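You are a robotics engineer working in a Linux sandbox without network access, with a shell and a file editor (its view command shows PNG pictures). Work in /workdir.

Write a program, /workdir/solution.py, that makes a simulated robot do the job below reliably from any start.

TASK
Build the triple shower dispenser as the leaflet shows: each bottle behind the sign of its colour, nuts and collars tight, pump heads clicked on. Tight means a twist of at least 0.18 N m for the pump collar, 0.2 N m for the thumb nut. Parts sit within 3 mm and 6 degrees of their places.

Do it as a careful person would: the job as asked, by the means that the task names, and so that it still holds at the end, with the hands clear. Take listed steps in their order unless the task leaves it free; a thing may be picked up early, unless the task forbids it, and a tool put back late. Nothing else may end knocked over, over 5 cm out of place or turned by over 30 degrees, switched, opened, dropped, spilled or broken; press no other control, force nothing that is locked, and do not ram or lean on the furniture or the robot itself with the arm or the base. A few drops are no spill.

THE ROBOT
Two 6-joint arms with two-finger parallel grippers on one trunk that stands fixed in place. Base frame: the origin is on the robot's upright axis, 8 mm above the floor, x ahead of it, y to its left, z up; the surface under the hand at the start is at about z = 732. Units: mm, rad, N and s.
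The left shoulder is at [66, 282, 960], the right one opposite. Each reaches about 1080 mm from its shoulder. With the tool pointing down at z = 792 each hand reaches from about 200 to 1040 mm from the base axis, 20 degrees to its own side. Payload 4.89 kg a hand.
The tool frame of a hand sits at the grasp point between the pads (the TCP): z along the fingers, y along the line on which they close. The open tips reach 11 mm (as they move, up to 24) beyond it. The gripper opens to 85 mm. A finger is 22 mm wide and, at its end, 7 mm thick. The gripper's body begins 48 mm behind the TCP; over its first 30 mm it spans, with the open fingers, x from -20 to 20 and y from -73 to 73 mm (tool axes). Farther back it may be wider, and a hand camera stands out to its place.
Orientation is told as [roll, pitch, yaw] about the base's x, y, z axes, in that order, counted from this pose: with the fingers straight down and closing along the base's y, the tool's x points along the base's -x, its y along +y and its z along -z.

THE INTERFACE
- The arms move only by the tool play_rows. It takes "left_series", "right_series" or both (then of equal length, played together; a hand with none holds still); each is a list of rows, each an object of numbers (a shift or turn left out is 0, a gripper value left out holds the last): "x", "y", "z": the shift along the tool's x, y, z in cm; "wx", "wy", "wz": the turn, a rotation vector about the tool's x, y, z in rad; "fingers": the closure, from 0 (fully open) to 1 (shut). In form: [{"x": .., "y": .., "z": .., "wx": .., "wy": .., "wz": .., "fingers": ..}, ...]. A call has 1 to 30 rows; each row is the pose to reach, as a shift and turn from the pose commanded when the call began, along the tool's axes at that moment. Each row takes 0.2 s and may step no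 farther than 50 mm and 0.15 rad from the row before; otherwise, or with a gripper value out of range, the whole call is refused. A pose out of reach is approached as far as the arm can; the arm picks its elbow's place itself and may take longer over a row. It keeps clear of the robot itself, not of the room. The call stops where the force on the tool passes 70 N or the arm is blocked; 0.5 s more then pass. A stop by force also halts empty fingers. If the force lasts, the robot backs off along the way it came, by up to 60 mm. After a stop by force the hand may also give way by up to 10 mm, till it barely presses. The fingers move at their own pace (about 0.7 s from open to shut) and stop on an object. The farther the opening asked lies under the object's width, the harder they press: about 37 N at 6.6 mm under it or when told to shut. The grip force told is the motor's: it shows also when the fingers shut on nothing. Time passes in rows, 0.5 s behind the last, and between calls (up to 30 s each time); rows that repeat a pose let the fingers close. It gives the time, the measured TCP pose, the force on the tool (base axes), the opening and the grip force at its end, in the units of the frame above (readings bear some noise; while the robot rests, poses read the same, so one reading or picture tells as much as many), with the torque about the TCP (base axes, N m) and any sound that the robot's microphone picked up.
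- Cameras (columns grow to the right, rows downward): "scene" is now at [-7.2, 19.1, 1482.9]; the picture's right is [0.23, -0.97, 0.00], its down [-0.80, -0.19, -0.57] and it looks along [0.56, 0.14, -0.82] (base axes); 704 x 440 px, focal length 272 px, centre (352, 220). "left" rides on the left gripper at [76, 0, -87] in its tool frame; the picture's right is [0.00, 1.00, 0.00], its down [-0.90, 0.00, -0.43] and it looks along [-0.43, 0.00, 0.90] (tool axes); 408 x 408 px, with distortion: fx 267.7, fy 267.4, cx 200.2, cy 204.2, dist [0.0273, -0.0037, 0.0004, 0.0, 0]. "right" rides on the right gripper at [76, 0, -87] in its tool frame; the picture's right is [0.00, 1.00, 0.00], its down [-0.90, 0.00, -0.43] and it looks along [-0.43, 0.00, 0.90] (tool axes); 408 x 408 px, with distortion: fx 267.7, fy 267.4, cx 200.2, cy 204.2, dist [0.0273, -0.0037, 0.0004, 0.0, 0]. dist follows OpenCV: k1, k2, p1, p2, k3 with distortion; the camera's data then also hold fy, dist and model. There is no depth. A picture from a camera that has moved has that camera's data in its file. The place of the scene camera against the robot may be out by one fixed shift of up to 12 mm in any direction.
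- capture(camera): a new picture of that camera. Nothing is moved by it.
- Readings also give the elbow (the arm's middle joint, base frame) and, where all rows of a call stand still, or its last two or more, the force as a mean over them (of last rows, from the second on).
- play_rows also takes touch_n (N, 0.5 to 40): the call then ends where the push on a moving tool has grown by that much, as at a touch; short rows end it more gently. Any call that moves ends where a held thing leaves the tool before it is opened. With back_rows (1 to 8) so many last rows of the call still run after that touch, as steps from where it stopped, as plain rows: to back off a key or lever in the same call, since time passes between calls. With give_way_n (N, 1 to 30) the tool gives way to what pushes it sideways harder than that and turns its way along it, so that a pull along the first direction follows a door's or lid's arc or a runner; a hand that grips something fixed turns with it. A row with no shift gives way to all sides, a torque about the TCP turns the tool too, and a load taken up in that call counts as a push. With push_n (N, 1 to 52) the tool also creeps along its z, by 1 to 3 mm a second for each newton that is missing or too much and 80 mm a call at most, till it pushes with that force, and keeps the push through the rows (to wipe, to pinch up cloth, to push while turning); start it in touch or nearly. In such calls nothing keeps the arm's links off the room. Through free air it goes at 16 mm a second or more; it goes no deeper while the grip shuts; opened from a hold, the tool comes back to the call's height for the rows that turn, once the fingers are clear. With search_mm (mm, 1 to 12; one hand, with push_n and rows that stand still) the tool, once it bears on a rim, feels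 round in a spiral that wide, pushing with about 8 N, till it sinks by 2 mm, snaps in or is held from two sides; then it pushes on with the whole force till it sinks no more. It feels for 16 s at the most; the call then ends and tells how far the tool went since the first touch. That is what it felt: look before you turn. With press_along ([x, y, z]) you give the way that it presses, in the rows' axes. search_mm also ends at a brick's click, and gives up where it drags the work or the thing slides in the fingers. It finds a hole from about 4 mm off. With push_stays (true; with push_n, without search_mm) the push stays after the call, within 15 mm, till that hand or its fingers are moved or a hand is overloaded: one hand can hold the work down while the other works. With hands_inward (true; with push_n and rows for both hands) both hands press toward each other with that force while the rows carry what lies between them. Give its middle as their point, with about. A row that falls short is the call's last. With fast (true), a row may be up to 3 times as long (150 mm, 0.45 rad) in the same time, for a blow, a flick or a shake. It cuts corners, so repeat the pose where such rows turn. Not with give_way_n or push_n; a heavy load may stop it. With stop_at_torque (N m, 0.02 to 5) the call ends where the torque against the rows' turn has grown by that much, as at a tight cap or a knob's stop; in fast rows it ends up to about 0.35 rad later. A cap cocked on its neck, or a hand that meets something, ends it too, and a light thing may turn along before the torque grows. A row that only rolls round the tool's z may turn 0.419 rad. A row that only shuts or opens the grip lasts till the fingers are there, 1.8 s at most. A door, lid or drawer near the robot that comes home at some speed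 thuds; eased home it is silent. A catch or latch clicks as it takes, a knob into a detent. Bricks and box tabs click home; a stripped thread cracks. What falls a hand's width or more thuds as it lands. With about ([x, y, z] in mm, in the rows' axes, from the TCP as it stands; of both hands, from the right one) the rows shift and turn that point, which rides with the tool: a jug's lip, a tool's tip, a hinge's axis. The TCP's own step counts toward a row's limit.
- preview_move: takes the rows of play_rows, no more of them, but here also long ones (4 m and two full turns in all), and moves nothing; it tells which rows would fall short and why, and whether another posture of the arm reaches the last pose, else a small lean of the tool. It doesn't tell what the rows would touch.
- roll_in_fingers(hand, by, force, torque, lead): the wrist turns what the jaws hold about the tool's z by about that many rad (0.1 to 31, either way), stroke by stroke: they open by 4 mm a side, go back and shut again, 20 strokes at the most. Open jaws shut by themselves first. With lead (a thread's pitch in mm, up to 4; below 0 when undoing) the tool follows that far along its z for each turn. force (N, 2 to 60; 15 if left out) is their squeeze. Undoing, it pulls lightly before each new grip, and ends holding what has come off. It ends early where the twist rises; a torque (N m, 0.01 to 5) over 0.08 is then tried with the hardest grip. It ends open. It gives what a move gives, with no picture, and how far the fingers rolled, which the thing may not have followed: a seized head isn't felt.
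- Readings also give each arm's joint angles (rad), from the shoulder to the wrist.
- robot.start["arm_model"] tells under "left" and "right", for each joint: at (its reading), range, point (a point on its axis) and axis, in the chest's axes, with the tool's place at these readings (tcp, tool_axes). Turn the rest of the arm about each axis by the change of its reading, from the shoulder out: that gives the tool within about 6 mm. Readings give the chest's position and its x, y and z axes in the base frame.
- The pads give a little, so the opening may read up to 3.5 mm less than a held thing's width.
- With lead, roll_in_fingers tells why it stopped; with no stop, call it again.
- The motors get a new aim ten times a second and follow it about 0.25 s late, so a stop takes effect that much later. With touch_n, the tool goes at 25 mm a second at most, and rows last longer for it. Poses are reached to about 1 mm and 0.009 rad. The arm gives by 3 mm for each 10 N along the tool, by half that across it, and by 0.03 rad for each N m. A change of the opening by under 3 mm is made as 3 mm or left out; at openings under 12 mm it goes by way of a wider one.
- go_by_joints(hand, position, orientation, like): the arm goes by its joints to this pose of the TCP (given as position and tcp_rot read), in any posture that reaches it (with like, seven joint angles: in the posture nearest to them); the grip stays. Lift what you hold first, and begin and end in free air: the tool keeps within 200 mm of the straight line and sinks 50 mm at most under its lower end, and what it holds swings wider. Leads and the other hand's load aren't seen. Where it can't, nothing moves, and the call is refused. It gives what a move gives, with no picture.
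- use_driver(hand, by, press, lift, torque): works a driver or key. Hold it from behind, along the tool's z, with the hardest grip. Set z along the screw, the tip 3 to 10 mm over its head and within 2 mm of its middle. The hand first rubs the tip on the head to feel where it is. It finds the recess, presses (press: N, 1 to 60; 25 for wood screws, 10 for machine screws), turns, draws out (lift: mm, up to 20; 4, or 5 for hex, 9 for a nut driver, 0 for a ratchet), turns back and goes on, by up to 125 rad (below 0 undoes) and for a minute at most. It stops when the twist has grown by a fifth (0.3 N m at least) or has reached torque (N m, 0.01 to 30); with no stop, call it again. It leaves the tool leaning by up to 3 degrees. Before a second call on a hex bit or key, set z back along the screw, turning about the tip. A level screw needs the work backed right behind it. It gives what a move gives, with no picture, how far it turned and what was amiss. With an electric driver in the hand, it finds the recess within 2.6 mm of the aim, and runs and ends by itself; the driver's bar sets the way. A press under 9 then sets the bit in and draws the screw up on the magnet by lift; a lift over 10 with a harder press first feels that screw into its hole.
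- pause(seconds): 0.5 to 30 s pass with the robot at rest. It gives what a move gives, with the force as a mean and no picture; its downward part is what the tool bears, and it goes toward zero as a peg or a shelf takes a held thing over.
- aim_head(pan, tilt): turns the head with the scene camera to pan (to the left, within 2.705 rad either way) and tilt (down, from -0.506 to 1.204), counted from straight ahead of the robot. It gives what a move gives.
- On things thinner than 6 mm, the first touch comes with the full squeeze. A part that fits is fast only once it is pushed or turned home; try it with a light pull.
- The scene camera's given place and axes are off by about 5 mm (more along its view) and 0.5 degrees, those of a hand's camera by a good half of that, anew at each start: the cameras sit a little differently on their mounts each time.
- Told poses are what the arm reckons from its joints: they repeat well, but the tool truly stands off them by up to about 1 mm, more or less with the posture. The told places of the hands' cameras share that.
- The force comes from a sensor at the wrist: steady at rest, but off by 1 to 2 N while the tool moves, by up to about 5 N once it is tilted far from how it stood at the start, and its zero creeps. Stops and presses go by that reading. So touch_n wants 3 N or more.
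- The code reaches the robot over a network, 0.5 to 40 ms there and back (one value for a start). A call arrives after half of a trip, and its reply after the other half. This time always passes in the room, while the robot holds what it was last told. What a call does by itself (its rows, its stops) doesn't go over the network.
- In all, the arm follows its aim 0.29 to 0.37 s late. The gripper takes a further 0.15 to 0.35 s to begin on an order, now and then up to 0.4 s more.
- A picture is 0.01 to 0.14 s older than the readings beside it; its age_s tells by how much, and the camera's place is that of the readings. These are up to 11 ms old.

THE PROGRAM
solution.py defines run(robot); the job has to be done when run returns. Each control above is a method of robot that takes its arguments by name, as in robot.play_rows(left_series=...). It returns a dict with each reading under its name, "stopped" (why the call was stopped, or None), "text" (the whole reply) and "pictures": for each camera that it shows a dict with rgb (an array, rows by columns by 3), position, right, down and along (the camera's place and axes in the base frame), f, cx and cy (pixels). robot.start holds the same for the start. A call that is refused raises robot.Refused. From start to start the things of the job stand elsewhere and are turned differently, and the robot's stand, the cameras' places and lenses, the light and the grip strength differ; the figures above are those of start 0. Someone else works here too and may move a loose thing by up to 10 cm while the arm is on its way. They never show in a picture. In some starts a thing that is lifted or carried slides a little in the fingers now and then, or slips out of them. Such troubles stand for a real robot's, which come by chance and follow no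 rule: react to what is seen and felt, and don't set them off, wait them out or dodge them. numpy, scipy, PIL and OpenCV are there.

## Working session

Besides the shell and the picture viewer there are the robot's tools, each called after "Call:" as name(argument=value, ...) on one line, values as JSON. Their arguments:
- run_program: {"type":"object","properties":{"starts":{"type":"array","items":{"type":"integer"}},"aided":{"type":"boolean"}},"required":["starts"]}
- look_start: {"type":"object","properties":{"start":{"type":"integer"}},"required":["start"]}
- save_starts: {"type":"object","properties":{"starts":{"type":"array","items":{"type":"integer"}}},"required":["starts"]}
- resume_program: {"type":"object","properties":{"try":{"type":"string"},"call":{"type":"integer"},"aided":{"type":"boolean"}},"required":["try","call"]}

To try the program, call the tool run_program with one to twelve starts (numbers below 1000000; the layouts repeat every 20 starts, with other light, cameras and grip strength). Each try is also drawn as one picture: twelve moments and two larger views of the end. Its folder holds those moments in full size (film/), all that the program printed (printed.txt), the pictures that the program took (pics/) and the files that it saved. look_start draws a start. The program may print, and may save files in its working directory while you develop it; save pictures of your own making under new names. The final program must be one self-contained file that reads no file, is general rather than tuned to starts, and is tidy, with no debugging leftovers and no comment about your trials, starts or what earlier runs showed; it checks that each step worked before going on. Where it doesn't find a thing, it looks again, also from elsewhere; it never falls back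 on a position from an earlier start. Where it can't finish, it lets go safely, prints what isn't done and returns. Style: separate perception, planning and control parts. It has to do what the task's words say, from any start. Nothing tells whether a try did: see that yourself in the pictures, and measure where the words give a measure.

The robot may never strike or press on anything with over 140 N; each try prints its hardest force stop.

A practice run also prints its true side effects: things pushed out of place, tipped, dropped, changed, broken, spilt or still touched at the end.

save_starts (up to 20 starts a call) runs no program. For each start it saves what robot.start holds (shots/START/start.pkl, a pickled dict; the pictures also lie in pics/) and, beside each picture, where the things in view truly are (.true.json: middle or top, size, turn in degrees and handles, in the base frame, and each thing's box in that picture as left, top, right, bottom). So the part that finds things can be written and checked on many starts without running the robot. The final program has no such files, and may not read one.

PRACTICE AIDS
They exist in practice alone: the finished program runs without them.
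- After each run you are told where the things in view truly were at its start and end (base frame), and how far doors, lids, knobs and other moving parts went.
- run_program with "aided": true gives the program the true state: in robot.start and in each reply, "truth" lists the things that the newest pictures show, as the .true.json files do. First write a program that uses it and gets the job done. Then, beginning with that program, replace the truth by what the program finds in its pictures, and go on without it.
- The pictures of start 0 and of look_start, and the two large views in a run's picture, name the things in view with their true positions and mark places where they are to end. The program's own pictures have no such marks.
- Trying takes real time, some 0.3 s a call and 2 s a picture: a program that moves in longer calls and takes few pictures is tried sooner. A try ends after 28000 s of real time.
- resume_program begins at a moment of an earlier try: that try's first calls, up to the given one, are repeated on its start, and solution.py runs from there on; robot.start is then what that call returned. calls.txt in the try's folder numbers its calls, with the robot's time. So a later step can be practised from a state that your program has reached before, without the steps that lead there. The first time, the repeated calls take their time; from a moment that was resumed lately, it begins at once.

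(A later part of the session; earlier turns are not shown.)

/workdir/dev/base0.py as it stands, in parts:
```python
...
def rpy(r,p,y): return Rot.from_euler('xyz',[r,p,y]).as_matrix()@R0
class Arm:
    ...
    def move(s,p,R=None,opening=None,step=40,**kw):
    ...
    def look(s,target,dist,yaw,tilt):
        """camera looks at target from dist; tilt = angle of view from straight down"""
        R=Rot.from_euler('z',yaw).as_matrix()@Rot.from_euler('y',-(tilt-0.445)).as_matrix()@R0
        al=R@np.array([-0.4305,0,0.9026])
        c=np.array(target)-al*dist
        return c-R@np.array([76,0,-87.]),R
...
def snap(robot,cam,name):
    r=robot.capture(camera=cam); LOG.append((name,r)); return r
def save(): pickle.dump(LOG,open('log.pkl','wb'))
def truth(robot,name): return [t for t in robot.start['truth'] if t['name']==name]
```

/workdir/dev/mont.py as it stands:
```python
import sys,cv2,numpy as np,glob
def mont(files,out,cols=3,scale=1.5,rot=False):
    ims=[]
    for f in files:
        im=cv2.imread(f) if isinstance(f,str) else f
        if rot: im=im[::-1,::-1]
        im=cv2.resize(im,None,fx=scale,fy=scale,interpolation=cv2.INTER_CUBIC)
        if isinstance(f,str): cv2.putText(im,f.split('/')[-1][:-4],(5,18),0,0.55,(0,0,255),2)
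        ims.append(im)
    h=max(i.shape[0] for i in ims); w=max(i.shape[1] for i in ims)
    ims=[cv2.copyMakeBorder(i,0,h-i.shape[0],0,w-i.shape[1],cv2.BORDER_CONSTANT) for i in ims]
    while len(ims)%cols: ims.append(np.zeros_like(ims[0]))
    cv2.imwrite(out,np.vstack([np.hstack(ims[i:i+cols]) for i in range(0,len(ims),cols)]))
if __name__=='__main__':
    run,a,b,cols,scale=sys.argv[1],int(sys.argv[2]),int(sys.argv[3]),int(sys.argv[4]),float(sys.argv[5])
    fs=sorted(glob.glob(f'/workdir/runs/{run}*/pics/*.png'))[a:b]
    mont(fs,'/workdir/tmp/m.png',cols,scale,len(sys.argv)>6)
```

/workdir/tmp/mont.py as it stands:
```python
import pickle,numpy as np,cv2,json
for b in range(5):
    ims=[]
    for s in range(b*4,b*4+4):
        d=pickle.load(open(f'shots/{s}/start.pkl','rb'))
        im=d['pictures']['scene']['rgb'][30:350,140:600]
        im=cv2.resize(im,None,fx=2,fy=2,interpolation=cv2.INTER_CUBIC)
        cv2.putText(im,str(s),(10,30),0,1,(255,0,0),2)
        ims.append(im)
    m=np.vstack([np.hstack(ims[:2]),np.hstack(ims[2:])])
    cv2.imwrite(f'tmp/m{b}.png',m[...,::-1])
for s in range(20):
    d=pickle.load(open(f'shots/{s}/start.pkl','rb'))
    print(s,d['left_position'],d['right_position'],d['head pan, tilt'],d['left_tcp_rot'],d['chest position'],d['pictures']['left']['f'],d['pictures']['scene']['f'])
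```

Call:
run_program(starts=[0], aided=true)

```text
start 0: the program ran to its end; ended at 104 s after 75 calls; force stops 0; side effects: none; picture: runs/005_start0/film.png
truly, at the start (base frame, mm): dispenser stand middle [545.0, 126.0, 792.0], turned 162.0 degrees; drip tray middle [338.0, 440.0, 742.0], turned -88.0 degrees; square bottle middle [610.0, 404.0, 789.0], turned -111.0 degrees; shampoo sign middle [481.0, 322.0, 752.0], turned -69.0 degrees; pump insert middle [594.0, -42.0, 805.0], turned -105.0 degrees; square bottle middle [580.0, 483.0, 789.0], turned -97.0 degrees; conditioner sign middle [434.0, 444.0, 752.0], turned -69.0 degrees; pump insert middle [581.0, -93.0, 805.0], turned -105.0 degrees; square bottle middle [606.0, 275.0, 789.0], turned -100.0 degrees; body wash sign middle [458.0, 383.0, 752.0], turned -69.0 degrees; pump insert middle [567.0, -145.0, 805.0], turned -105.0 degrees; locking bar middle [320.0, 138.0, 750.0], turned -97.0 degrees; pump collar middle [395.0, -4.0, 740.0], turned 82.0 degrees; pump head middle [410.0, -170.0, 754.0], turned -104.0 degrees; pump collar middle [492.0, -81.0, 740.0], turned 50.0 degrees; pump head middle [397.0, -226.0, 754.0], turned -104.0 degrees
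truly, at the end (base frame, mm): dispenser stand middle [545.0, 126.0, 792.0], turned 162.0 degrees; drip tray middle [338.0, 440.0, 742.0], turned -88.0 degrees; square bottle middle [610.0, 404.0, 789.0], turned -111.0 degrees; shampoo sign middle [481.0, 322.0, 752.0], turned -69.0 degrees; pump insert middle [594.0, -42.0, 805.0], turned -105.0 degrees; square bottle middle [580.0, 483.0, 789.0], turned -97.0 degrees; conditioner sign middle [434.0, 444.0, 752.0], turned -69.0 degrees; pump insert middle [581.0, -93.0, 805.0], turned -105.0 degrees; square bottle middle [606.0, 275.0, 789.0], turned -100.0 degrees; body wash sign middle [458.0, 383.0, 752.0], turned -69.0 degrees; pump insert middle [567.0, -145.0, 805.0], turned -105.0 degrees; locking bar middle [320.0, 138.0, 750.0], turned -97.0 degrees; pump collar middle [395.0, -4.0, 740.0], turned 82.0 degrees; pump head middle [410.0, -170.0, 754.0], turned -104.0 degrees; pump collar middle [492.0, -81.0, 740.0], turned 50.0 degrees; pump head middle [397.0, -226.0, 754.0], turned -104.0 degrees
 bottle', 'centre': [610.0, 404.0, 789.0], 'size': [48.0, 48.0, 114.0], 'yaw': -111.0, 'tilt': 0, 'foot_top_z': [732.0, 846.0]}, {'name': 'shampoo sign', 'centre': [481.0, 322.0, 752.0], 'size': [48.0, 4.0, 27.0], 'yaw': -69.0, 'tilt': 0, 'foot_top_z': [738.0, 765.0]}, {'name': 'pump insert', 'centre': [594.0, -42.0, 805.0], 'size': [23.0, 23.0, 129.0], 'yaw': -105.0, 'tilt': 0, 'foot_top_z': [741.0, 870.0]}, {'name': 'square bottle', 'centre': [580.0, 483.0, 789.0], 'size': [48.0, 48.0, 114.0], 'yaw': -97.0, 'tilt': 0, 'foot_top_z': [732.0, 846.0]}, {'name': 'conditioner sign', 'centre': [434.0, 444.0, 752.0], 'size': [48.0, 4.0, 27.0], 'yaw': -69.0, 'tilt': 0, 'foot_top_z': [738.0, 765.0]}, {'name': 'pump insert',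 'centre': [581.0, -93.0, 805.0], 'size': [23.0, 23.0, 129.0], 'yaw': -105.0, 'tilt': 0, 'foot_top_z': [741.0, 870.0]}, {'name': 'square bottle', 'centre': [606.0, 275.0, 789.0], 'size': [48.0, 48.0, 114.0], 'yaw': -100.0, 'tilt': 0, 'foot_top_z': [732.0, 846.0]}, {'name': 'body wash sign', 'centre': [458.0, 383.0, 752.0], 'size': [48.0, 4.0, 27.0], 'yaw': -69.0, 'tilt': 0, 'foot_top_z': [738.0, 765.0]}, {'name': 'pump insert', 'centre': [567.0, -145.0, 805.0], 'size': [23.0, 23.0, 129.0], 'yaw': -105.0, 'tilt': 0, 'foot_top_z': [741.0, 870.0]}, {'name': 'locking bar', 'centre': [320.0, 138.0, 750.0], 'size': [266.0, 42.0, 5.0], 'yaw': -97.0, 'tilt': 0, 'foot_top_z': [747.0, 752.0]}, {'name': 'pump collar', 'centre': [395.0, -4.0, 740.0], 'size': [30.0, 30.0, 16.0], 'yaw': 82.0, 'tilt': 0, 'foot_top_z': [732.0, 749.0]}, {'name': 'pump head', 'centre': [410.0, -170.0, 754.0], 'size': [23.0, 63.0, 23.0], 'yaw': -104.0, 'tilt': 0, 'foot_top_z': [742.0, 765.0]}, {'name': 'pump collar', 'centre': [492.0, -81.0, 740.0], 'size': [30.0, 30.0, 16.0], 'yaw': 50.0, 'tilt': 0, 'foot_top_z': [732.0, 749.0]}, {'name': 'pump head', 'centre': [397.0, -226.0, 754.0], 'size': [23.0, 63.0, 23.0], 'yaw': -104.0, 'tilt': 0, 'foot_top_z': [742.0, 765.0]}], 'pictures': {}}
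every row is in reach
right hand would fall short: row 1, 2, 3, 4, 5 (row 1: the arm would meet the robot's body; short by 14.0 mm and 0.0 rad; no clear posture reaches the last pose from here; it does with the tool turned by [0.0, 0.262, 0.0] rad about the base axes)
right hand would fall short: row 1 (row 1: the arm would meet the other arm; short by 21.0 mm and 0.0 rad; no clear posture reaches the last pose from here; it does with the tool turned by [0.192, -0.192, 0.0] rad about the base axes)
```

```bash
cd /workdir && cut -c1-600 runs/004*/printed.txt | grep -v '^left_'
```

```text
cut: 'runs/004*/printed.txt': No such file or directory
```

```bash
cd /workdir && cut -c1-300 runs/005*/printed.txt | grep -v '^left_' | grep -v '^right_\|^chest\|^head' | head -52
```

```text
moved 2.5 [ 519.6 -450.   899.8] [0.003, 0.0, 0.0] [0.3 0.1 0. ] 85.1 0.1 None
pause 3.5 [ 519.9 -450.4  900.2] [0.0, 0.0, 0.0] [ 0.2 -0.1  0. ] 85.1 0.0 None
pause 4.5 [ 519.9 -450.4  900.2] [0.0, 0.0, 0.0] [ 0.3 -0.2  0.1] 85.1 0.1 None
pause 7.0 [ 519.9 -450.4  900.2] [0.0, 0.0, 0.0] [0.2 0.1 0. ] 85.1 0.1 None
step [ 520.2 -449.8  900. ] 8.2 [ 520.9 -450.1  900.1] [0.0, 0.0, 0.0] [0.1 0.2 0.1] 85.1 0.0 None
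step [ 520.4 -449.6  900. ] 9.5 [ 520.7 -449.3  900.1] [0.0, 0.0, 0.0] [-0.1  0.1  0. ] 85.1 0.1 None
step [ 520.6 -449.4  900. ] 10.7 [ 520.7 -449.3  900. ] [0.0, 0.0, 0.0] [0.  0.1 0.1] 85.1 0.0 None
step [ 520.3 -449.7  900. ] 11.9 [ 520.7 -449.3  900. ] [0.0, 0.0, 0.0] [0.2 0.  0.1] 85.1 0.0 None
step [ 520. -450.  900.] 13.2 [ 520.7 -449.3  900.1] [0.0, 0.0, 0.0] [0.  0.  0.2] 85.1 0.1 None
step [ 521. -449.  900.] 14.4 [ 521.6 -449.1  900.1] [0.0, 0.0, 0.0] [-0.5 -0.2  0.1] 85.1 0.0 None
step [ 520. -450.  900.] 15.7 [ 520.6 -449.4  900.1] [0.0, 0.0, 0.0] [-0.4 -0.6  0.1] 85.1 0.0 None
rot 16.9 [ 520.6 -449.4  900.1] [0.0, 0.0, 0.0] [-0.5 -0.5  0.1] 85.1 0.1 None
rot 18.1 [ 520.6 -449.4  900.1] [0.0, 0.0, 0.009] [-0.4 -0.1  0. ] 85.1 0.1 None
rot 19.4 [ 520.6 -449.4  900.1] [0.0, 0.0, 0.0] [-0.7 -0.1  0. ] 85.1 0.0 None
grip 85 21.1 [ 520.6 -449.4  900.1] [0.0, 0.0, 0.0] [-0.4 -0.1 -0.2] 85.1 0.0 None
touch 28.2 [ 520.  -449.7  743.1] [0.0, 0.0, 0.0] [-0.1  0.1  0.6] 85.1 0.4 stopped in row 25 (right hand): the force on the tool changed by as much as was asked; the commanded pose now lies on the row's line, as far along as the tool got
pause 29.8 [ 520.  -449.8  743.1] [0.0, 0.0, 0.0] [-0.2 -0.1  0.5] 85.1 0.5 None
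t: 28.2
right joints allow a turn about the tool's z of: [3.316, -2.618]
stopped in row 25 (right hand): the force on the tool changed by as much as was asked; the commanded pose now lies on the row's line, as far along as the tool got
up5 [ 520.  -449.7  748.1] 31.2 [ 520.2 -449.6  748.3] [0.0, 0.0, 0.0] [-0.3 -0.3 -0.5] 85.1 0.1 None
grip 70 33.9 [ 520.3 -450.1  899.7] [0.0, 0.0, 0.0] [-0.5 -0.2 -0.5] 70.4 0.0 None
touch 39.8 [ 520.1 -450.2  748.4] [0.0, 0.0, 0.0] [-0.1  0.   0.5] 70.4 0.2 stopped in row 20 (right hand): the force on the tool changed by as much as was asked; the commanded pose now lies on the row's line, as far along as the tool got
pause 41.3 [ 520.1 -450.2  748.4] [0.0, 0.0, 0.0] [-0.3  0.1 -0.1] 70.4 0.0 None
up5 [ 520.1 -450.2  753.4] 42.7 [ 520.2 -450.1  753.6] [0.0, 0.0, 0.0] [-0.4 -0.1  0. ] 70.4 0.1 None
grip 55 45.4 [ 519.5 -450.   900.3] [0.0, -0.002, 0.0] [ 0.4 -0.2 -0.5] 55.2 0.1 None
touch 50.4 [ 520.  -450.5  752. ] [0.0, 0.0, 0.0] [ 0.  -0.5  0.4] 55.2 0.0 stopped in row 15 (right hand): the force on the tool changed by as much as was asked; the commanded pose now lies on the row's line, as far along as the tool got
pause 51.9 [ 520.  -450.5  752. ] [0.0, -0.002, 0.0] [-0.3 -0.6  0.1] 55.2 0.0 None
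up5 [ 520.  -450.5  757. ] 53.4 [ 520.2 -450.2  757.3] [0.0, -0.002, 0.0] [-0.2 -0.6 -0.1] 55.2 0.1 None
grip 40 56.0 [ 519.5 -450.1  900.1] [0.0, -0.002, 0.0] [-0.1  0.  -0.1] 40.5 0.0 None
touch 60.7 [ 519.6 -450.   754.8] [0.0, -0.002, 0.0] [ 0.3 -0.3  0.3] 40.5 0.1 stopped in row 13 (right hand): the force on the tool changed by as much as was asked; the commanded pose now lies on the row's line, as far along as the tool got
pause 62.2 [ 519.6 -450.   754.8] [0.0, -0.002, 0.0] [-0.1 -0.2  0.2] 40.5 0.1 None
up5 [ 519.6 -450.   759.8] 63.6 [ 519.5 -450.   759.7] [0.0, -0.002, 0.0] [ 0.1 -0.4 -0.4] 40.5 0.0 None
grip 30 66.3 [ 520.2 -449.9  899.9] [0.0, -0.003, 0.0] [-0.2  0.4 -0.5] 30.4 0.1 None
touch 70.5 [ 519.9 -450.2  755.6] [0.0, -0.002, 0.0] [ 0.  -0.5  0.2] 30.4 0.1 stopped in row 11 (right hand): the force on the tool changed by as much as was asked; the commanded pose now lies on the row's line, as far along as the tool got
pause 72.0 [ 519.8 -450.2  755.6] [0.0, -0.002, 0.0] [-0.5 -0.3 -0.2] 30.4 0.1 None
up5 [ 519.9 -450.2  760.6] 73.5 [ 519.9 -449.9  761. ] [0.0, -0.003, 0.0] [-0.4 -0.6 -0.3] 30.4 0.1 None
grip 20 76.2 [ 520.  -450.   900.2] [0.0, -0.003, 0.0] [-0.2  0.1 -0.5] 20.5 0.1 None
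touch 80.3 [ 520.6 -450.2  756.4] [0.0, 0.001, 0.0] [-0.3  0.1  0.4] 20.5 0.0 stopped in row 11 (right hand): the force on the tool changed by as much as was asked; the commanded pose now lies on the row's line, as far along as the tool got
pause 81.8 [ 520.6 -450.3  756.4] [0.0, 0.001, 0.0] [-0.2 -0.1  0. ] 20.5 0.1 None
up5 [ 520.6 -450.2  761.4] 83.2 [ 520.4 -450.3  761.4] [0.002, 0.001, 0.0] [-0.6 -0.1 -0.6] 20.5 0.0 None
grip 10 85.7 [ 519.4 -449.5  900.1] [0.0, 0.0, 0.0] [-0.3 -0.1 -0.3] 10.3 0.1 None
touch 89.8 [ 520.1 -449.6  756.5] [0.0, 0.0, 0.0] [-0.1  0.3  0.2] 10.3 0.1 stopped in row 11 (right hand): the force on the tool changed by as much as was asked; the commanded pose now lies on the row's line, as far along as the tool got
pause 91.3 [ 520.2 -449.7  756.5] [0.0, 0.0, 0.0] [-0.2  0.5  0. ] 10.3 0.1 None
up5 [ 520.1 -449.6  761.5] 92.8 [ 520.1 -449.7  761.5] [0.0, 0.0, 0.0] [-0.4 -0.2 -0.6] 10.3 0.0 None
grip 0 95.4 [ 519.5 -449.7  900. ] [0.0, 0.0, 0.0] [-0.2 -0.3 -0.6] 0.0 27.3 None
touch 99.7 [ 519.4 -450.2  756.1] [0.0, 0.0, 0.0] [0.2 0.  0.2] 0.0 26.8 stopped in row 12 (right hand): the force on the tool changed by as much as was asked; the commanded pose now lies on the row's line, as far along as the tool got
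pause 101.2 [ 519.4 -450.2  756.1] [0.0, 0.0, 0.0] [0.1 0.  0.2] 0.0 27.2 None
up5 [ 519.4 -450.2  761.1] 102.6 [ 519.3 -450.2  761.2] [0.0, 0.0, 0.0] [-0.1  0.  -0.2] 0.0 27.1 None
{'stopped': None, 'text': 'right hand would fall short: row 2 (row 2: joint 3 at its end (1 is at the shoulder); short by 54.0 mm and 0.0 rad; no clear posture reaches the last pose from here; it does with the tool turned by [0.0, -0.524, 0.0] rad about the base axes)', 'right hand would fall short'
every row is in reach
right hand would fall short: row 1, 2, 3, 4, 5 (row 1: the arm would meet the robot's body; short by 14.0 mm and 0.0 rad; no clear posture reaches the last pose from here; it does with the tool turned by [0.0, 0.262, 0.0] rad about the base axes)
```

```bash
cd /workdir && cat > dev/e4.py <<'E'
def ik(side,p,R):
    sg=1 if side=='left' else -1
    z=R[:,2]; W=np.array(p)-242.1*z-[60,420*sg,960]
    d=-134*sg; rr=W[0]**2+W[1]**2-d*d
    if rr<=0: return None
    r=np.sqrt(rr); phi=np.arctan2(W[1],W[0])-np.arctan2(d,r)
    u=np.array([np.cos(phi),np.sin(phi),0]); n=np.array([-u[1],u[0],0])
    a=np.cross(z,n); a/=np.linalg.norm(a)
    J=W-100*a; D=np.hypot(J@u,J[2])
    q6=np.arctan2(-R[:,0]@np.cross(-z,a),-R[:,0]@a)
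    if D>805 or D<200 or abs(q6)>2.95: return None
    return phi,q6
def run(robot):
    L=Arm(robot,'left'); Rr=Arm(robot,'right')
    tz=truth(robot,'dispenser stand')[0]['foot_top_z'][0]
    yaws={'left':0,'right':0}
    def go(A,p,R,yaw,name):
        if ik(A.side,p,R) is None: print('skip',name); return
        h=max(p[2],tz+230)
        A.move([A.p[0],A.p[1],max(A.p[2],tz+230)])
        if abs(yaw-yaws[A.side])>2.5: A.move(A.p,rpy(0,0,(yaw+yaws[A.side])/2))
        yaws[A.side]=yaw
        A.move([p[0],p[1],h],R); A.move(p,R); robot.pause(seconds=0.5); snap(robot,A.side,name)
    def view(A,c,d,yaw,tilt,name):
        p,R=A.look(c,d,yaw,tilt); go(A,p,R,yaw,name)
    def cen(n,i=0): return np.array(truth(robot,n)[i]['centre'])
    def yw(n,i=0): return np.radians(truth(robot,n)[i]['yaw'])
    c=cen('dispenser stand')
    L.move([450,620,1100])
    for y in (-1.9,-0.9,0.1,1.1,2.1,3.1): go(Rr,[c[0]-10,c[1],tz+230],rpy(0,0,y),y,'cal')
    for y in (-1.2,0,1.2,2.4): view(Rr,[c[0],c[1],tz],330,y,0.1,'stand')
    y0=yw('pump insert')+np.pi/2
    for dy,t in ((0,1.1),(0,0.6),(0,0.1),(1.2,0.8),(-0.8,0.7)): view(Rr,cen('pump insert',1)+[0,0,45],175,y0+dy,t,'insert')
    for dy,t in ((0,0.9),(0,0.1),(1.57,0.8)): view(Rr,cen('pump collar',1),175,y0+dy,t,'collar')
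    for dy,t in ((0,0.8),(0,0.1),(1.57,1.0),(1.57,0.5),(3,0.6)): view(Rr,cen('pump head',1),170,y0+dy,t,'head')
    go(Rr,[450,-620,1100],rpy(0,0,0),0,'park')
    for y in (2.0,1.0,0,-1,-2,-3): go(L,[c[0]-10,c[1],tz+230],rpy(0,0,y),y,'cal')
    for y in (-2.4,-1.2,0,1.2): view(L,[c[0],c[1],tz],330,y,0.1,'stand')
    ys=yw('dispenser stand'); ex=np.array([np.cos(ys),np.sin(ys),0]); ey=np.array([-ex[1],ex[0],0]); c0=np.array([c[0],c[1],tz]); yf=(ys+np.pi/2+np.pi)%(2*np.pi)-np.pi
    view(L,c0-40*ey,170,yf,0.1,'standc'); view(L,c0-40*ey,170,yf,0.7,'standc'); view(L,c0+30*ey+[0,0,20],180,yf,0.1,'standc')
    view(L,c0+38*ey+117*ex+[0,0,110],165,yf,1.0,'post'); view(L,c0+38*ey+117*ex+[0,0,110],165,0,0.5,'post')
    for n,i,dz,d in (('drip tray',0,0,175),('body wash sign',0,0,170),('locking bar',0,0,210),('square bottle',2,45,180)):
        y0=(yw(n,i)+np.pi)%np.pi-np.pi/2
        for dy,t in ((0,0.9),(0,0.5),(0,0.05),(-1.57,0.1),(-1.57,0.6),(-3.1,0.6 if 'sign' in n else 0.3)): 
            if n=='square bottle' and dy<-1: continue
            view(L,cen(n,i)+[0,0,dz],d,y0+dy,t,n)
    save()
E
cat dev/base0.py dev/e4.py > solution.py
```

```text
(no output)
```

Call:
run_program(starts=[0], aided=true)

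```text
start 0: the program ran to its end; ended at 303 s after 261 calls; force stops 0; side effects: none; picture: runs/006_start0/film.png
truly, at the start (base frame, mm): dispenser stand middle [545.0, 126.0, 792.0], turned 162.0 degrees; drip tray middle [338.0, 440.0, 742.0], turned -88.0 degrees; square bottle middle [610.0, 404.0, 789.0], turned -111.0 degrees; shampoo sign middle [481.0, 322.0, 752.0], turned -69.0 degrees; pump insert middle [594.0, -42.0, 805.0], turned -105.0 degrees; square bottle middle [580.0, 483.0, 789.0], turned -97.0 degrees; conditioner sign middle [434.0, 444.0, 752.0], turned -69.0 degrees; pump insert middle [581.0, -93.0, 805.0], turned -105.0 degrees; square bottle middle [606.0, 275.0, 789.0], turned -100.0 degrees; body wash sign middle [458.0, 383.0, 752.0], turned -69.0 degrees; pump insert middle [567.0, -145.0, 805.0], turned -105.0 degrees; locking bar middle [320.0, 138.0, 750.0], turned -97.0 degrees; pump collar middle [395.0, -4.0, 740.0], turned 82.0 degrees; pump head middle [410.0, -170.0, 754.0], turned -104.0 degrees; pump collar middle [492.0, -81.0, 740.0], turned 50.0 degrees; pump head middle [397.0, -226.0, 754.0], turned -104.0 degrees
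truly, at the end (base frame, mm): dispenser stand middle [545.0, 126.0, 792.0], turned 162.0 degrees; drip tray middle [338.0, 440.0, 742.0], turned -88.0 degrees; square bottle middle [610.0, 404.0, 789.0], turned -111.0 degrees; shampoo sign middle [481.0, 322.0, 752.0], turned -69.0 degrees; pump insert middle [594.0, -42.0, 805.0], turned -105.0 degrees; square bottle middle [580.0, 483.0, 789.0], turned -97.0 degrees; conditioner sign middle [434.0, 444.0, 752.0], turned -69.0 degrees; pump insert middle [581.0, -93.0, 805.0], turned -105.0 degrees; square bottle middle [606.0, 275.0, 789.0], turned -100.0 degrees; body wash sign middle [458.0, 383.0, 752.0], turned -69.0 degrees; pump insert middle [567.0, -145.0, 805.0], turned -105.0 degrees; locking bar middle [320.0, 138.0, 750.0], turned -97.0 degrees; pump collar middle [395.0, -4.0, 740.0], turned 82.0 degrees; pump head middle [410.0, -170.0, 754.0], turned -104.0 degrees; pump collar middle [492.0, -81.0, 740.0], turned 50.0 degrees; pump head middle [397.0, -226.0, 754.0], turned -104.0 degrees
skip head
skip drip tray
skip drip tray
skip drip tray
skip drip tray
skip drip tray
skip body wash sign
skip body wash sign
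skip locking bar
```

```bash
cd /workdir && cat > tmp/v.py <<'E'
import pickle,sys,cv2,numpy as np
sys.path.insert(0,'dev'); from mont import mont
L=pickle.load(open('runs/006_start0/log.pkl','rb'))
print([(i,n) for i,(n,r) in enumerate(L)])
ims=[]
for i,(n,r) in enumerate(L):
    if n in('insert','collar','head','post','body wash sign','square bottle'):
        im=list(r['pictures'].values())[0]['rgb'][::-1,::-1,::-1][134:294,124:284].copy()
        im=(255*(im/255.)**0.75).astype(np.uint8)
        im=cv2.resize(im,None,fx=2,fy=2,interpolation=cv2.INTER_CUBIC)
        cv2.putText(im,str(i),(5,18),0,0.55,(0,0,255),2); ims.append(im)
mont(ims,'tmp/m.png',6,1)
E
python3 tmp/v.py
```

```text
[(0, 'cal'), (1, 'cal'), (2, 'cal'), (3, 'cal'), (4, 'cal'), (5, 'cal'), (6, 'stand'), (7, 'stand'), (8, 'stand'), (9, 'stand'), (10, 'insert'), (11, 'insert'), (12, 'insert'), (13, 'insert'), (14, 'insert'), (15, 'collar'), (16, 'collar'), (17, 'collar'), (18, 'head'), (19, 'head'), (20, 'head'), (21, 'head'), (22, 'park'), (23, 'cal'), (24, 'cal'), (25, 'cal'), (26, 'cal'), (27, 'cal'), (28, 'cal'), (29, 'stand'), (30, 'stand'), (31, 'stand'), (32, 'stand'), (33, 'standc'), (34, 'standc'), (35, 'standc'), (36, 'post'), (37, 'post'), (38, 'drip tray'), (39, 'body wash sign'), (40, 'body wash sign'), (41, 'body wash sign'), (42, 'body wash sign'), (43, 'locking bar'), (44, 'locking bar'), (45, 'locking bar'), (46, 'locking bar'), (47, 'locking bar'), (48, 'square bottle'), (49, 'square bottle'), (50, 'square bottle')]
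```

View /workdir/tmp/m.png

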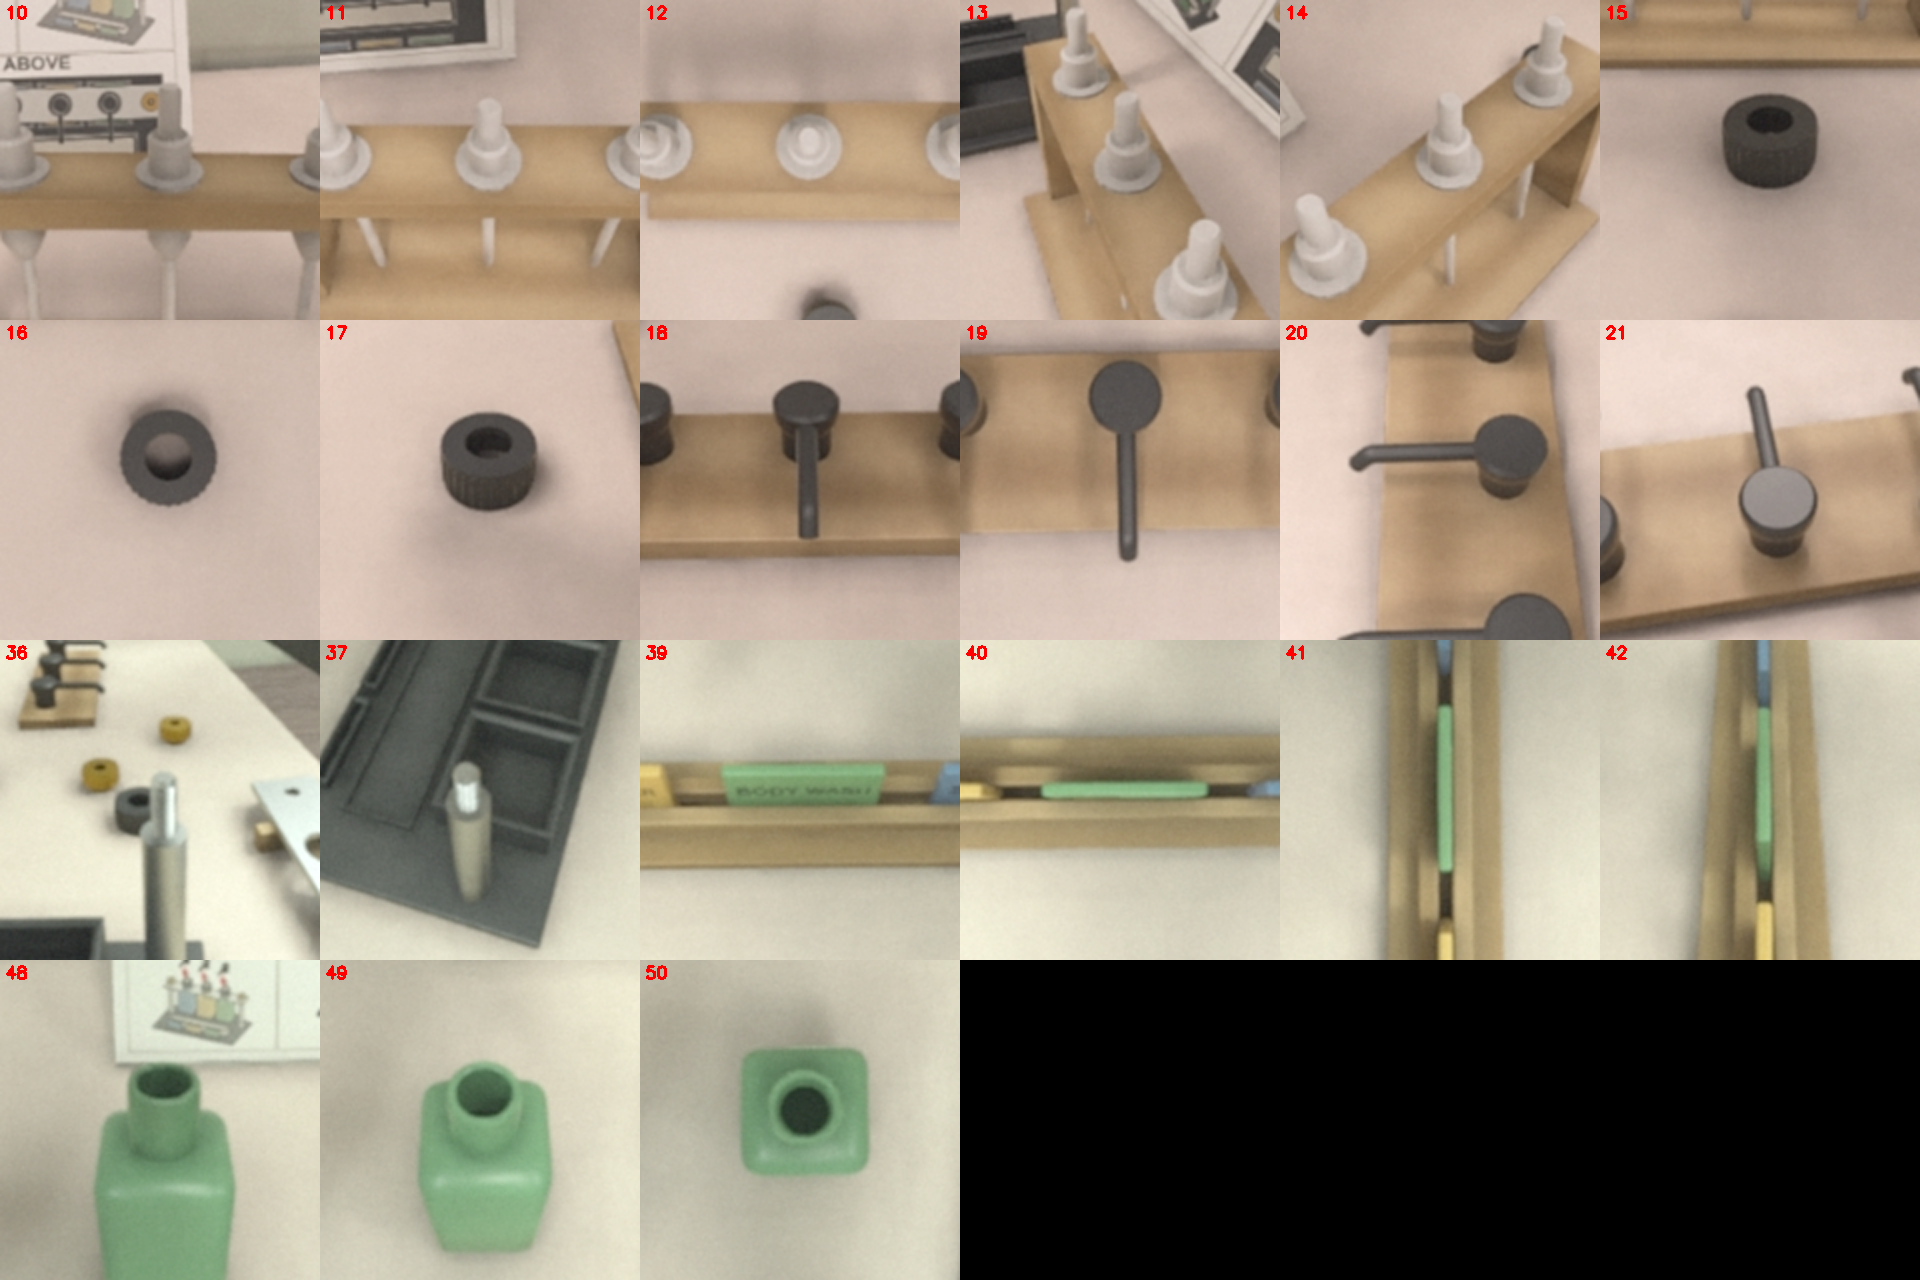

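```bash
cd /workdir && cat > tmp/v.py <<'E'
import pickle,sys,cv2,numpy as np
sys.path.insert(0,'dev'); from mont import mont
from base0 import rpy
L=pickle.load(open('runs/005_start0/log.pkl','rb'))
ims=[]
for i,(n,r) in enumerate(L):
    im=list(r['pictures'].values())[0]['rgb'][180:,:,::-1].copy()
    im=(255*(im/255.)**0.6).astype(np.uint8); 
    if i in (0,2,4,7): ims.append(im)
mont(ims,'tmp/m.png',2,1.7)
L=pickle.load(open('runs/006_start0/log.pkl','rb'))
for i,(n,r) in list(enumerate(L))[::5]:
    s,c=list(r['pictures'].items())[0]
    R=rpy(*r[s+'_tcp_rot']); print(s,(R.T@(c['position']-r[s+'_position'])).round(2),(R.T@c['along']).round(4),(R.T@c['right']).round(4))
E
python3 tmp/v.py
```

```text
Traceback (most recent call last):
  File "/workdir/tmp/v.py", line 14, in <module>
    R=rpy(*r[s+'_tcp_rot']); print(s,(R.T@(c['position']-r[s+'_position'])).round(2),(R.T@c['along']).round(4),(R.T@c['right']).round(4))
           ~^^^^^^^^^^^^^^
KeyError: 'right_tcp_rot'
```

View /workdir/tmp/m.png

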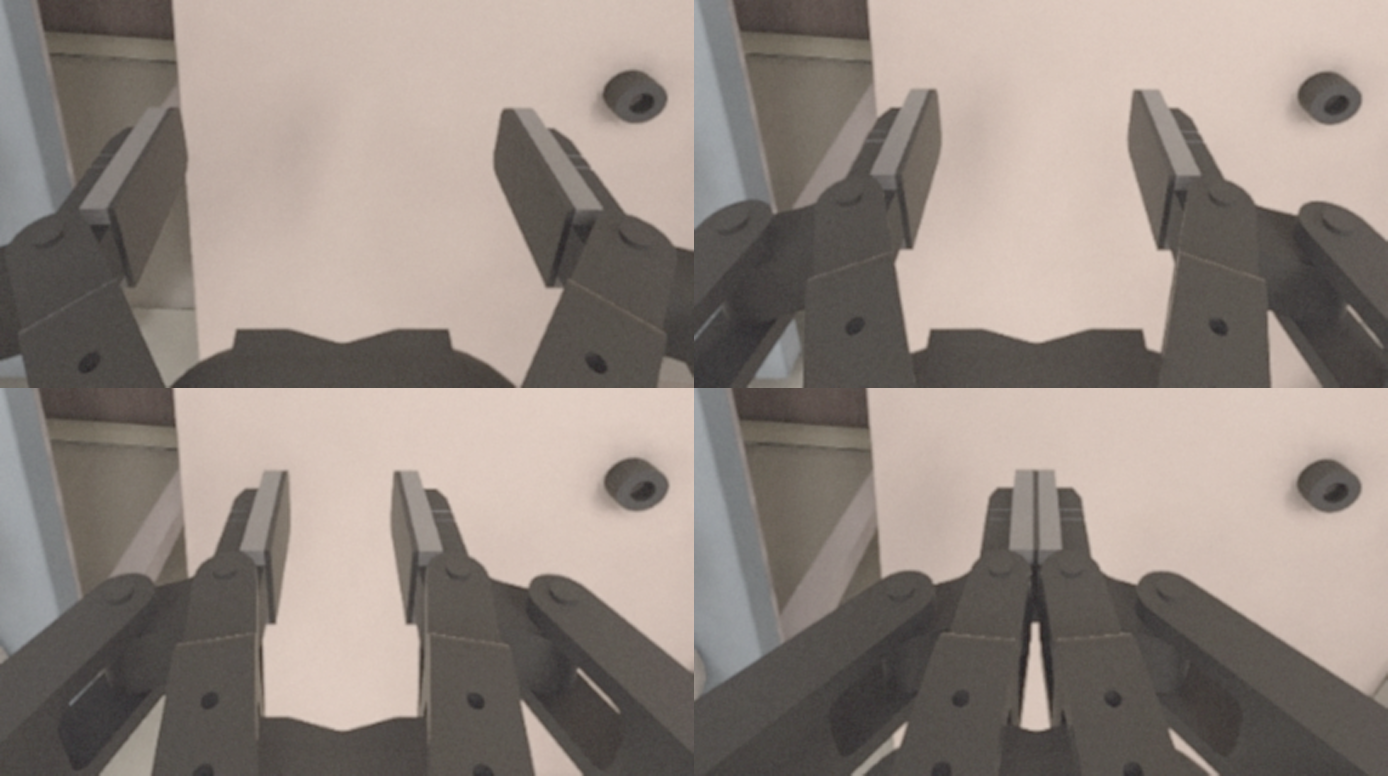

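```bash
cd /workdir && cat > tmp/v.py <<'E'
import pickle,sys,cv2,numpy as np,glob
sys.path.insert(0,'dev')
from base0 import rpy
L=pickle.load(open('runs/006_start0/log.pkl','rb'))
print(L[0][1].keys())
for s in ('left','right'):
  A=[]
  for f in glob.glob('shots/*/start.pkl'):
    r=pickle.load(open(f,'rb')); c=r['pictures'][s]
    R=rpy(*r[s+'_tcp_rot']); A.append(np.r_[(R.T@(c['position']-r[s+'_position'])),(R.T@c['along']),(R.T@c['right'])])
  print(np.mean(A,0).round(4),np.std(A,0).round(4))
L=pickle.load(open('runs/005_start0/log.pkl','rb'))
for n,r in L: c=r['pictures']['right']; print(c['position'],c['along'],c['right'],c['age_s'])
E
python3 tmp/v.py; grep '^grip' runs/005*/printed.txt
```

```text
dict_keys(['stopped', 'text', 'taken', 'truth', 'pictures'])
[ 7.66541e+01 -4.50000e-02 -8.64581e+01 -4.30200e-01 -2.00000e-04
  9.02700e-01 -0.00000e+00  1.00000e+00  2.00000e-04] [0.2049 0.12   0.1879 0.0009 0.0008 0.0005 0.0008 0.     0.0009]
[ 7.56148e+01  2.26400e-01 -8.57946e+01 -4.30400e-01  0.00000e+00
  9.02700e-01  1.00000e-04  1.00000e+00  0.00000e+00] [0.1548 0.1555 0.1885 0.001  0.0009 0.0005 0.0009 0.     0.0009]
[ 445.1 -449.1  986. ] [ 4.307e-01 -1.000e-04 -9.025e-01] [ 0.e+00  1.e+00 -1.e-04] 0.041
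[ 444.6 -449.9  985.7] [ 4.311e-01 -3.000e-04 -9.023e-01] [-1.e-04  1.e+00 -4.e-04] 0.04
[ 443.4 -449.6  985.8] [ 4.320e-01 -6.000e-04 -9.018e-01] [ 1.e-04  1.e+00 -5.e-04] 0.015
[ 443.7 -449.7  985.6] [ 4.328e-01 -9.000e-04 -9.015e-01] [ 2.e-04  1.e+00 -8.e-04] 0.021
[ 444.4 -449.7  985.6] [ 0.4334 -0.0011 -0.9011] [ 3.0e-04  1.0e+00 -1.1e-03] 0.046
[ 444.1 -449.8  985.6] [ 0.434  -0.0014 -0.9008] [ 4.0e-04  1.0e+00 -1.3e-03] 0.038
[ 443.9 -449.2  986. ] [ 4.302e-01 -2.000e-04 -9.027e-01] [6.e-04 1.e+00 1.e-04] 0.017
[ 443.9 -449.3  985.9] [ 4.308e-01 -4.000e-04 -9.024e-01] [ 8.e-04  1.e+00 -1.e-04] 0.016
grip 85 21.1 [ 520.6 -449.4  900.1] [0.0, 0.0, 0.0] [-0.4 -0.1 -0.2] 85.1 0.0 None
grip 70 33.9 [ 520.3 -450.1  899.7] [0.0, 0.0, 0.0] [-0.5 -0.2 -0.5] 70.4 0.0 None
grip 55 45.4 [ 519.5 -450.   900.3] [0.0, -0.002, 0.0] [ 0.4 -0.2 -0.5] 55.2 0.1 None
grip 40 56.0 [ 519.5 -450.1  900.1] [0.0, -0.002, 0.0] [-0.1  0.  -0.1] 40.5 0.0 None
grip 30 66.3 [ 520.2 -449.9  899.9] [0.0, -0.003, 0.0] [-0.2  0.4 -0.5] 30.4 0.1 None
grip 20 76.2 [ 520.  -450.   900.2] [0.0, -0.003, 0.0] [-0.2  0.1 -0.5] 20.5 0.1 None
grip 10 85.7 [ 519.4 -449.5  900.1] [0.0, 0.0, 0.0] [-0.3 -0.1 -0.3] 10.3 0.1 None
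grip 0 95.4 [ 519.5 -449.7  900. ] [0.0, 0.0, 0.0] [-0.2 -0.3 -0.6] 0.0 27.3 None
```

```bash
cd /workdir && cat > dev/e5.py <<'E'
def run(robot):
    L=Arm(robot,'left'); Rr=Arm(robot,'right')
    for A,sg in ((L,1),(Rr,-1)):
        for p,y,t in (([550,300,1050],0,0),([550,300,1050],1.57,0),([550,300,1050],-1.57,0),([800,500,900],0,0),([400,0,950],0,0),([400,0,950],-1.57*sg,0),([450,600,1150],0,0.4),([450,600,1150],0,-0.4),([450,600,1150],0,0)):
            p=np.array(p)*[1,sg,1]
            A.move([A.p[0],A.p[1],1050]);A.move([p[0],p[1],1050],rpy(0,t,y));A.move(p); r=robot.pause(seconds=0.5); c=robot.capture(camera=A.side)['pictures'][A.side]; s=A.side
            R=rpy(*r[s+'_tcp_rot']); print(s,p,r[s+'_tcp_rot'],(R.T@(c['position']-r[s+'_position'])).round(2),(R.T@c['along']).round(4))
E
cat dev/base0.py dev/e5.py > solution.py
```

```text
(no output)
```

Call:
run_program(starts=[0], aided=true)

```text
start 0: the program ran to its end; ended at 112 s after 90 calls; force stops 0; side effects: none; picture: runs/007_start0/film.png
truly, at the start (base frame, mm): dispenser stand middle [545.0, 126.0, 792.0], turned 162.0 degrees; drip tray middle [338.0, 440.0, 742.0], turned -88.0 degrees; square bottle middle [610.0, 404.0, 789.0], turned -111.0 degrees; shampoo sign middle [481.0, 322.0, 752.0], turned -69.0 degrees; pump insert middle [594.0, -42.0, 805.0], turned -105.0 degrees; square bottle middle [580.0, 483.0, 789.0], turned -97.0 degrees; conditioner sign middle [434.0, 444.0, 752.0], turned -69.0 degrees; pump insert middle [581.0, -93.0, 805.0], turned -105.0 degrees; square bottle middle [606.0, 275.0, 789.0], turned -100.0 degrees; body wash sign middle [458.0, 383.0, 752.0], turned -69.0 degrees; pump insert middle [567.0, -145.0, 805.0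], turned -105.0 degrees; locking bar middle [320.0, 138.0, 750.0], turned -97.0 degrees; pump collar middle [395.0, -4.0, 740.0], turned 82.0 degrees; pump head middle [410.0, -170.0, 754.0], turned -104.0 degrees; pump collar middle [492.0, -81.0, 740.0], turned 50.0 degrees; pump head middle [397.0, -226.0, 754.0], turned -104.0 degrees
truly, at the end (base frame, mm): dispenser stand middle [545.0, 126.0, 792.0], turned 162.0 degrees; drip tray middle [338.0, 440.0, 742.0], turned -88.0 degrees; square bottle middle [610.0, 404.0, 789.0], turned -111.0 degrees; shampoo sign middle [481.0, 322.0, 752.0], turned -69.0 degrees; pump insert middle [594.0, -42.0, 805.0], turned -105.0 degrees; square bottle middle [580.0, 483.0, 789.0], turned -97.0 degrees; conditioner sign middle [434.0, 444.0, 752.0], turned -69.0 degrees; pump insert middle [581.0, -93.0, 805.0], turned -105.0 degrees; square bottle middle [606.0, 275.0, 789.0], turned -100.0 degrees; body wash sign middle [458.0, 383.0, 752.0], turned -69.0 degrees; pump insert middle [567.0, -145.0, 805.0], turned -105.0 degrees; locking bar middle [320.0, 138.0, 750.0], turned -97.0 degrees; pump collar middle [395.0, -4.0, 740.0], turned 82.0 degrees; pump head middle [410.0, -170.0, 754.0], turned -104.0 degrees; pump collar middle [492.0, -81.0, 740.0], turned 50.0 degrees; pump head middle [397.0, -226.0, 754.0], turned -104.0 degrees
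left [ 550  300 1050] [0.0, 0.0, 0.0] [ 76.4   0.1 -86.3] [-4.304e-01 -5.000e-04  9.026e-01]
left [ 550  300 1050] [0.002, 0.0, 1.57] [ 7.65e+01  1.00e-02 -8.63e+01] [-0.43   -0.0011  0.9028]
left [ 550  300 1050] [-0.004, -0.002, -1.571] [ 7.643e+01 -6.000e-02 -8.635e+01] [-0.4307  0.0015  0.9025]
left [800 500 900] [-0.004, 0.001, 0.0] [ 7.649e+01 -5.000e-02 -8.642e+01] [-0.4302  0.      0.9028]
left [400   0 950] [-0.004, 0.002, 0.0] [ 7.647e+01 -5.000e-02 -8.645e+01] [-4.312e-01  6.000e-04  9.022e-01]
left [400   0 950] [0.0, 0.0, -1.571] [ 7.65e+01 -2.00e-02 -8.63e+01] [-4.306e-01  7.000e-04  9.025e-01]
left [ 450  600 1150] [0.0, 0.398, 0.002] [ 7.660e+01 -3.000e-02 -8.647e+01] [-4.313e-01 -1.000e-04  9.023e-01]
left [ 450  600 1150] [-0.002, -0.4, 0.004] [ 76.49   0.14 -86.41] [-4.307e-01 -3.000e-04  9.026e-01]
left [ 450  600 1150] [0.004, 0.002, -0.003] [ 76.57   0.32 -86.55] [-4.313e-01 -5.000e-04  9.022e-01]
right [ 550 -300 1050] [0.0, 0.0, 0.0] [ 75.5   0.3 -85.8] [-4.307e-01 -2.000e-04  9.025e-01]
right [ 550 -300 1050] [0.002, -0.002, 1.568] [ 75.53   0.36 -86.15] [-0.4289 -0.0015  0.9034]
right [ 550 -300 1050] [-0.002, -0.002, -1.567] [ 75.83   0.22 -85.75] [-4.313e-01  2.000e-04  9.023e-01]
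right [ 800 -500  900] [-0.002, 0.0, -0.003] [ 75.5   0.2 -85.8] [-4.304e-01  2.000e-04  9.027e-01]
right [400   0 950] [-0.002, 0.0, -0.003] [ 75.5   0.4 -85.7] [-4.303e-01 -3.000e-04  9.027e-01]
right [400   0 950] [0.002, 0.0, 1.569] [ 75.4    0.14 -85.9 ] [-0.4301 -0.002   0.9028]
right [ 450 -600 1150] [0.001, 0.401, 0.005] [ 75.59   0.27 -85.8 ] [-4.311e-01 -2.000e-04  9.023e-01]
right [ 450 -600 1150] [-0.003, -0.396, 0.003] [ 76.06   0.15 -85.88] [-4.311e-01 -1.000e-04  9.022e-01]
right [ 450 -600 1150] [0.002, 0.0, 0.002] [ 75.6    0.32 -86.1 ] [-4.304e-01 -8.000e-04  9.026e-01]
```

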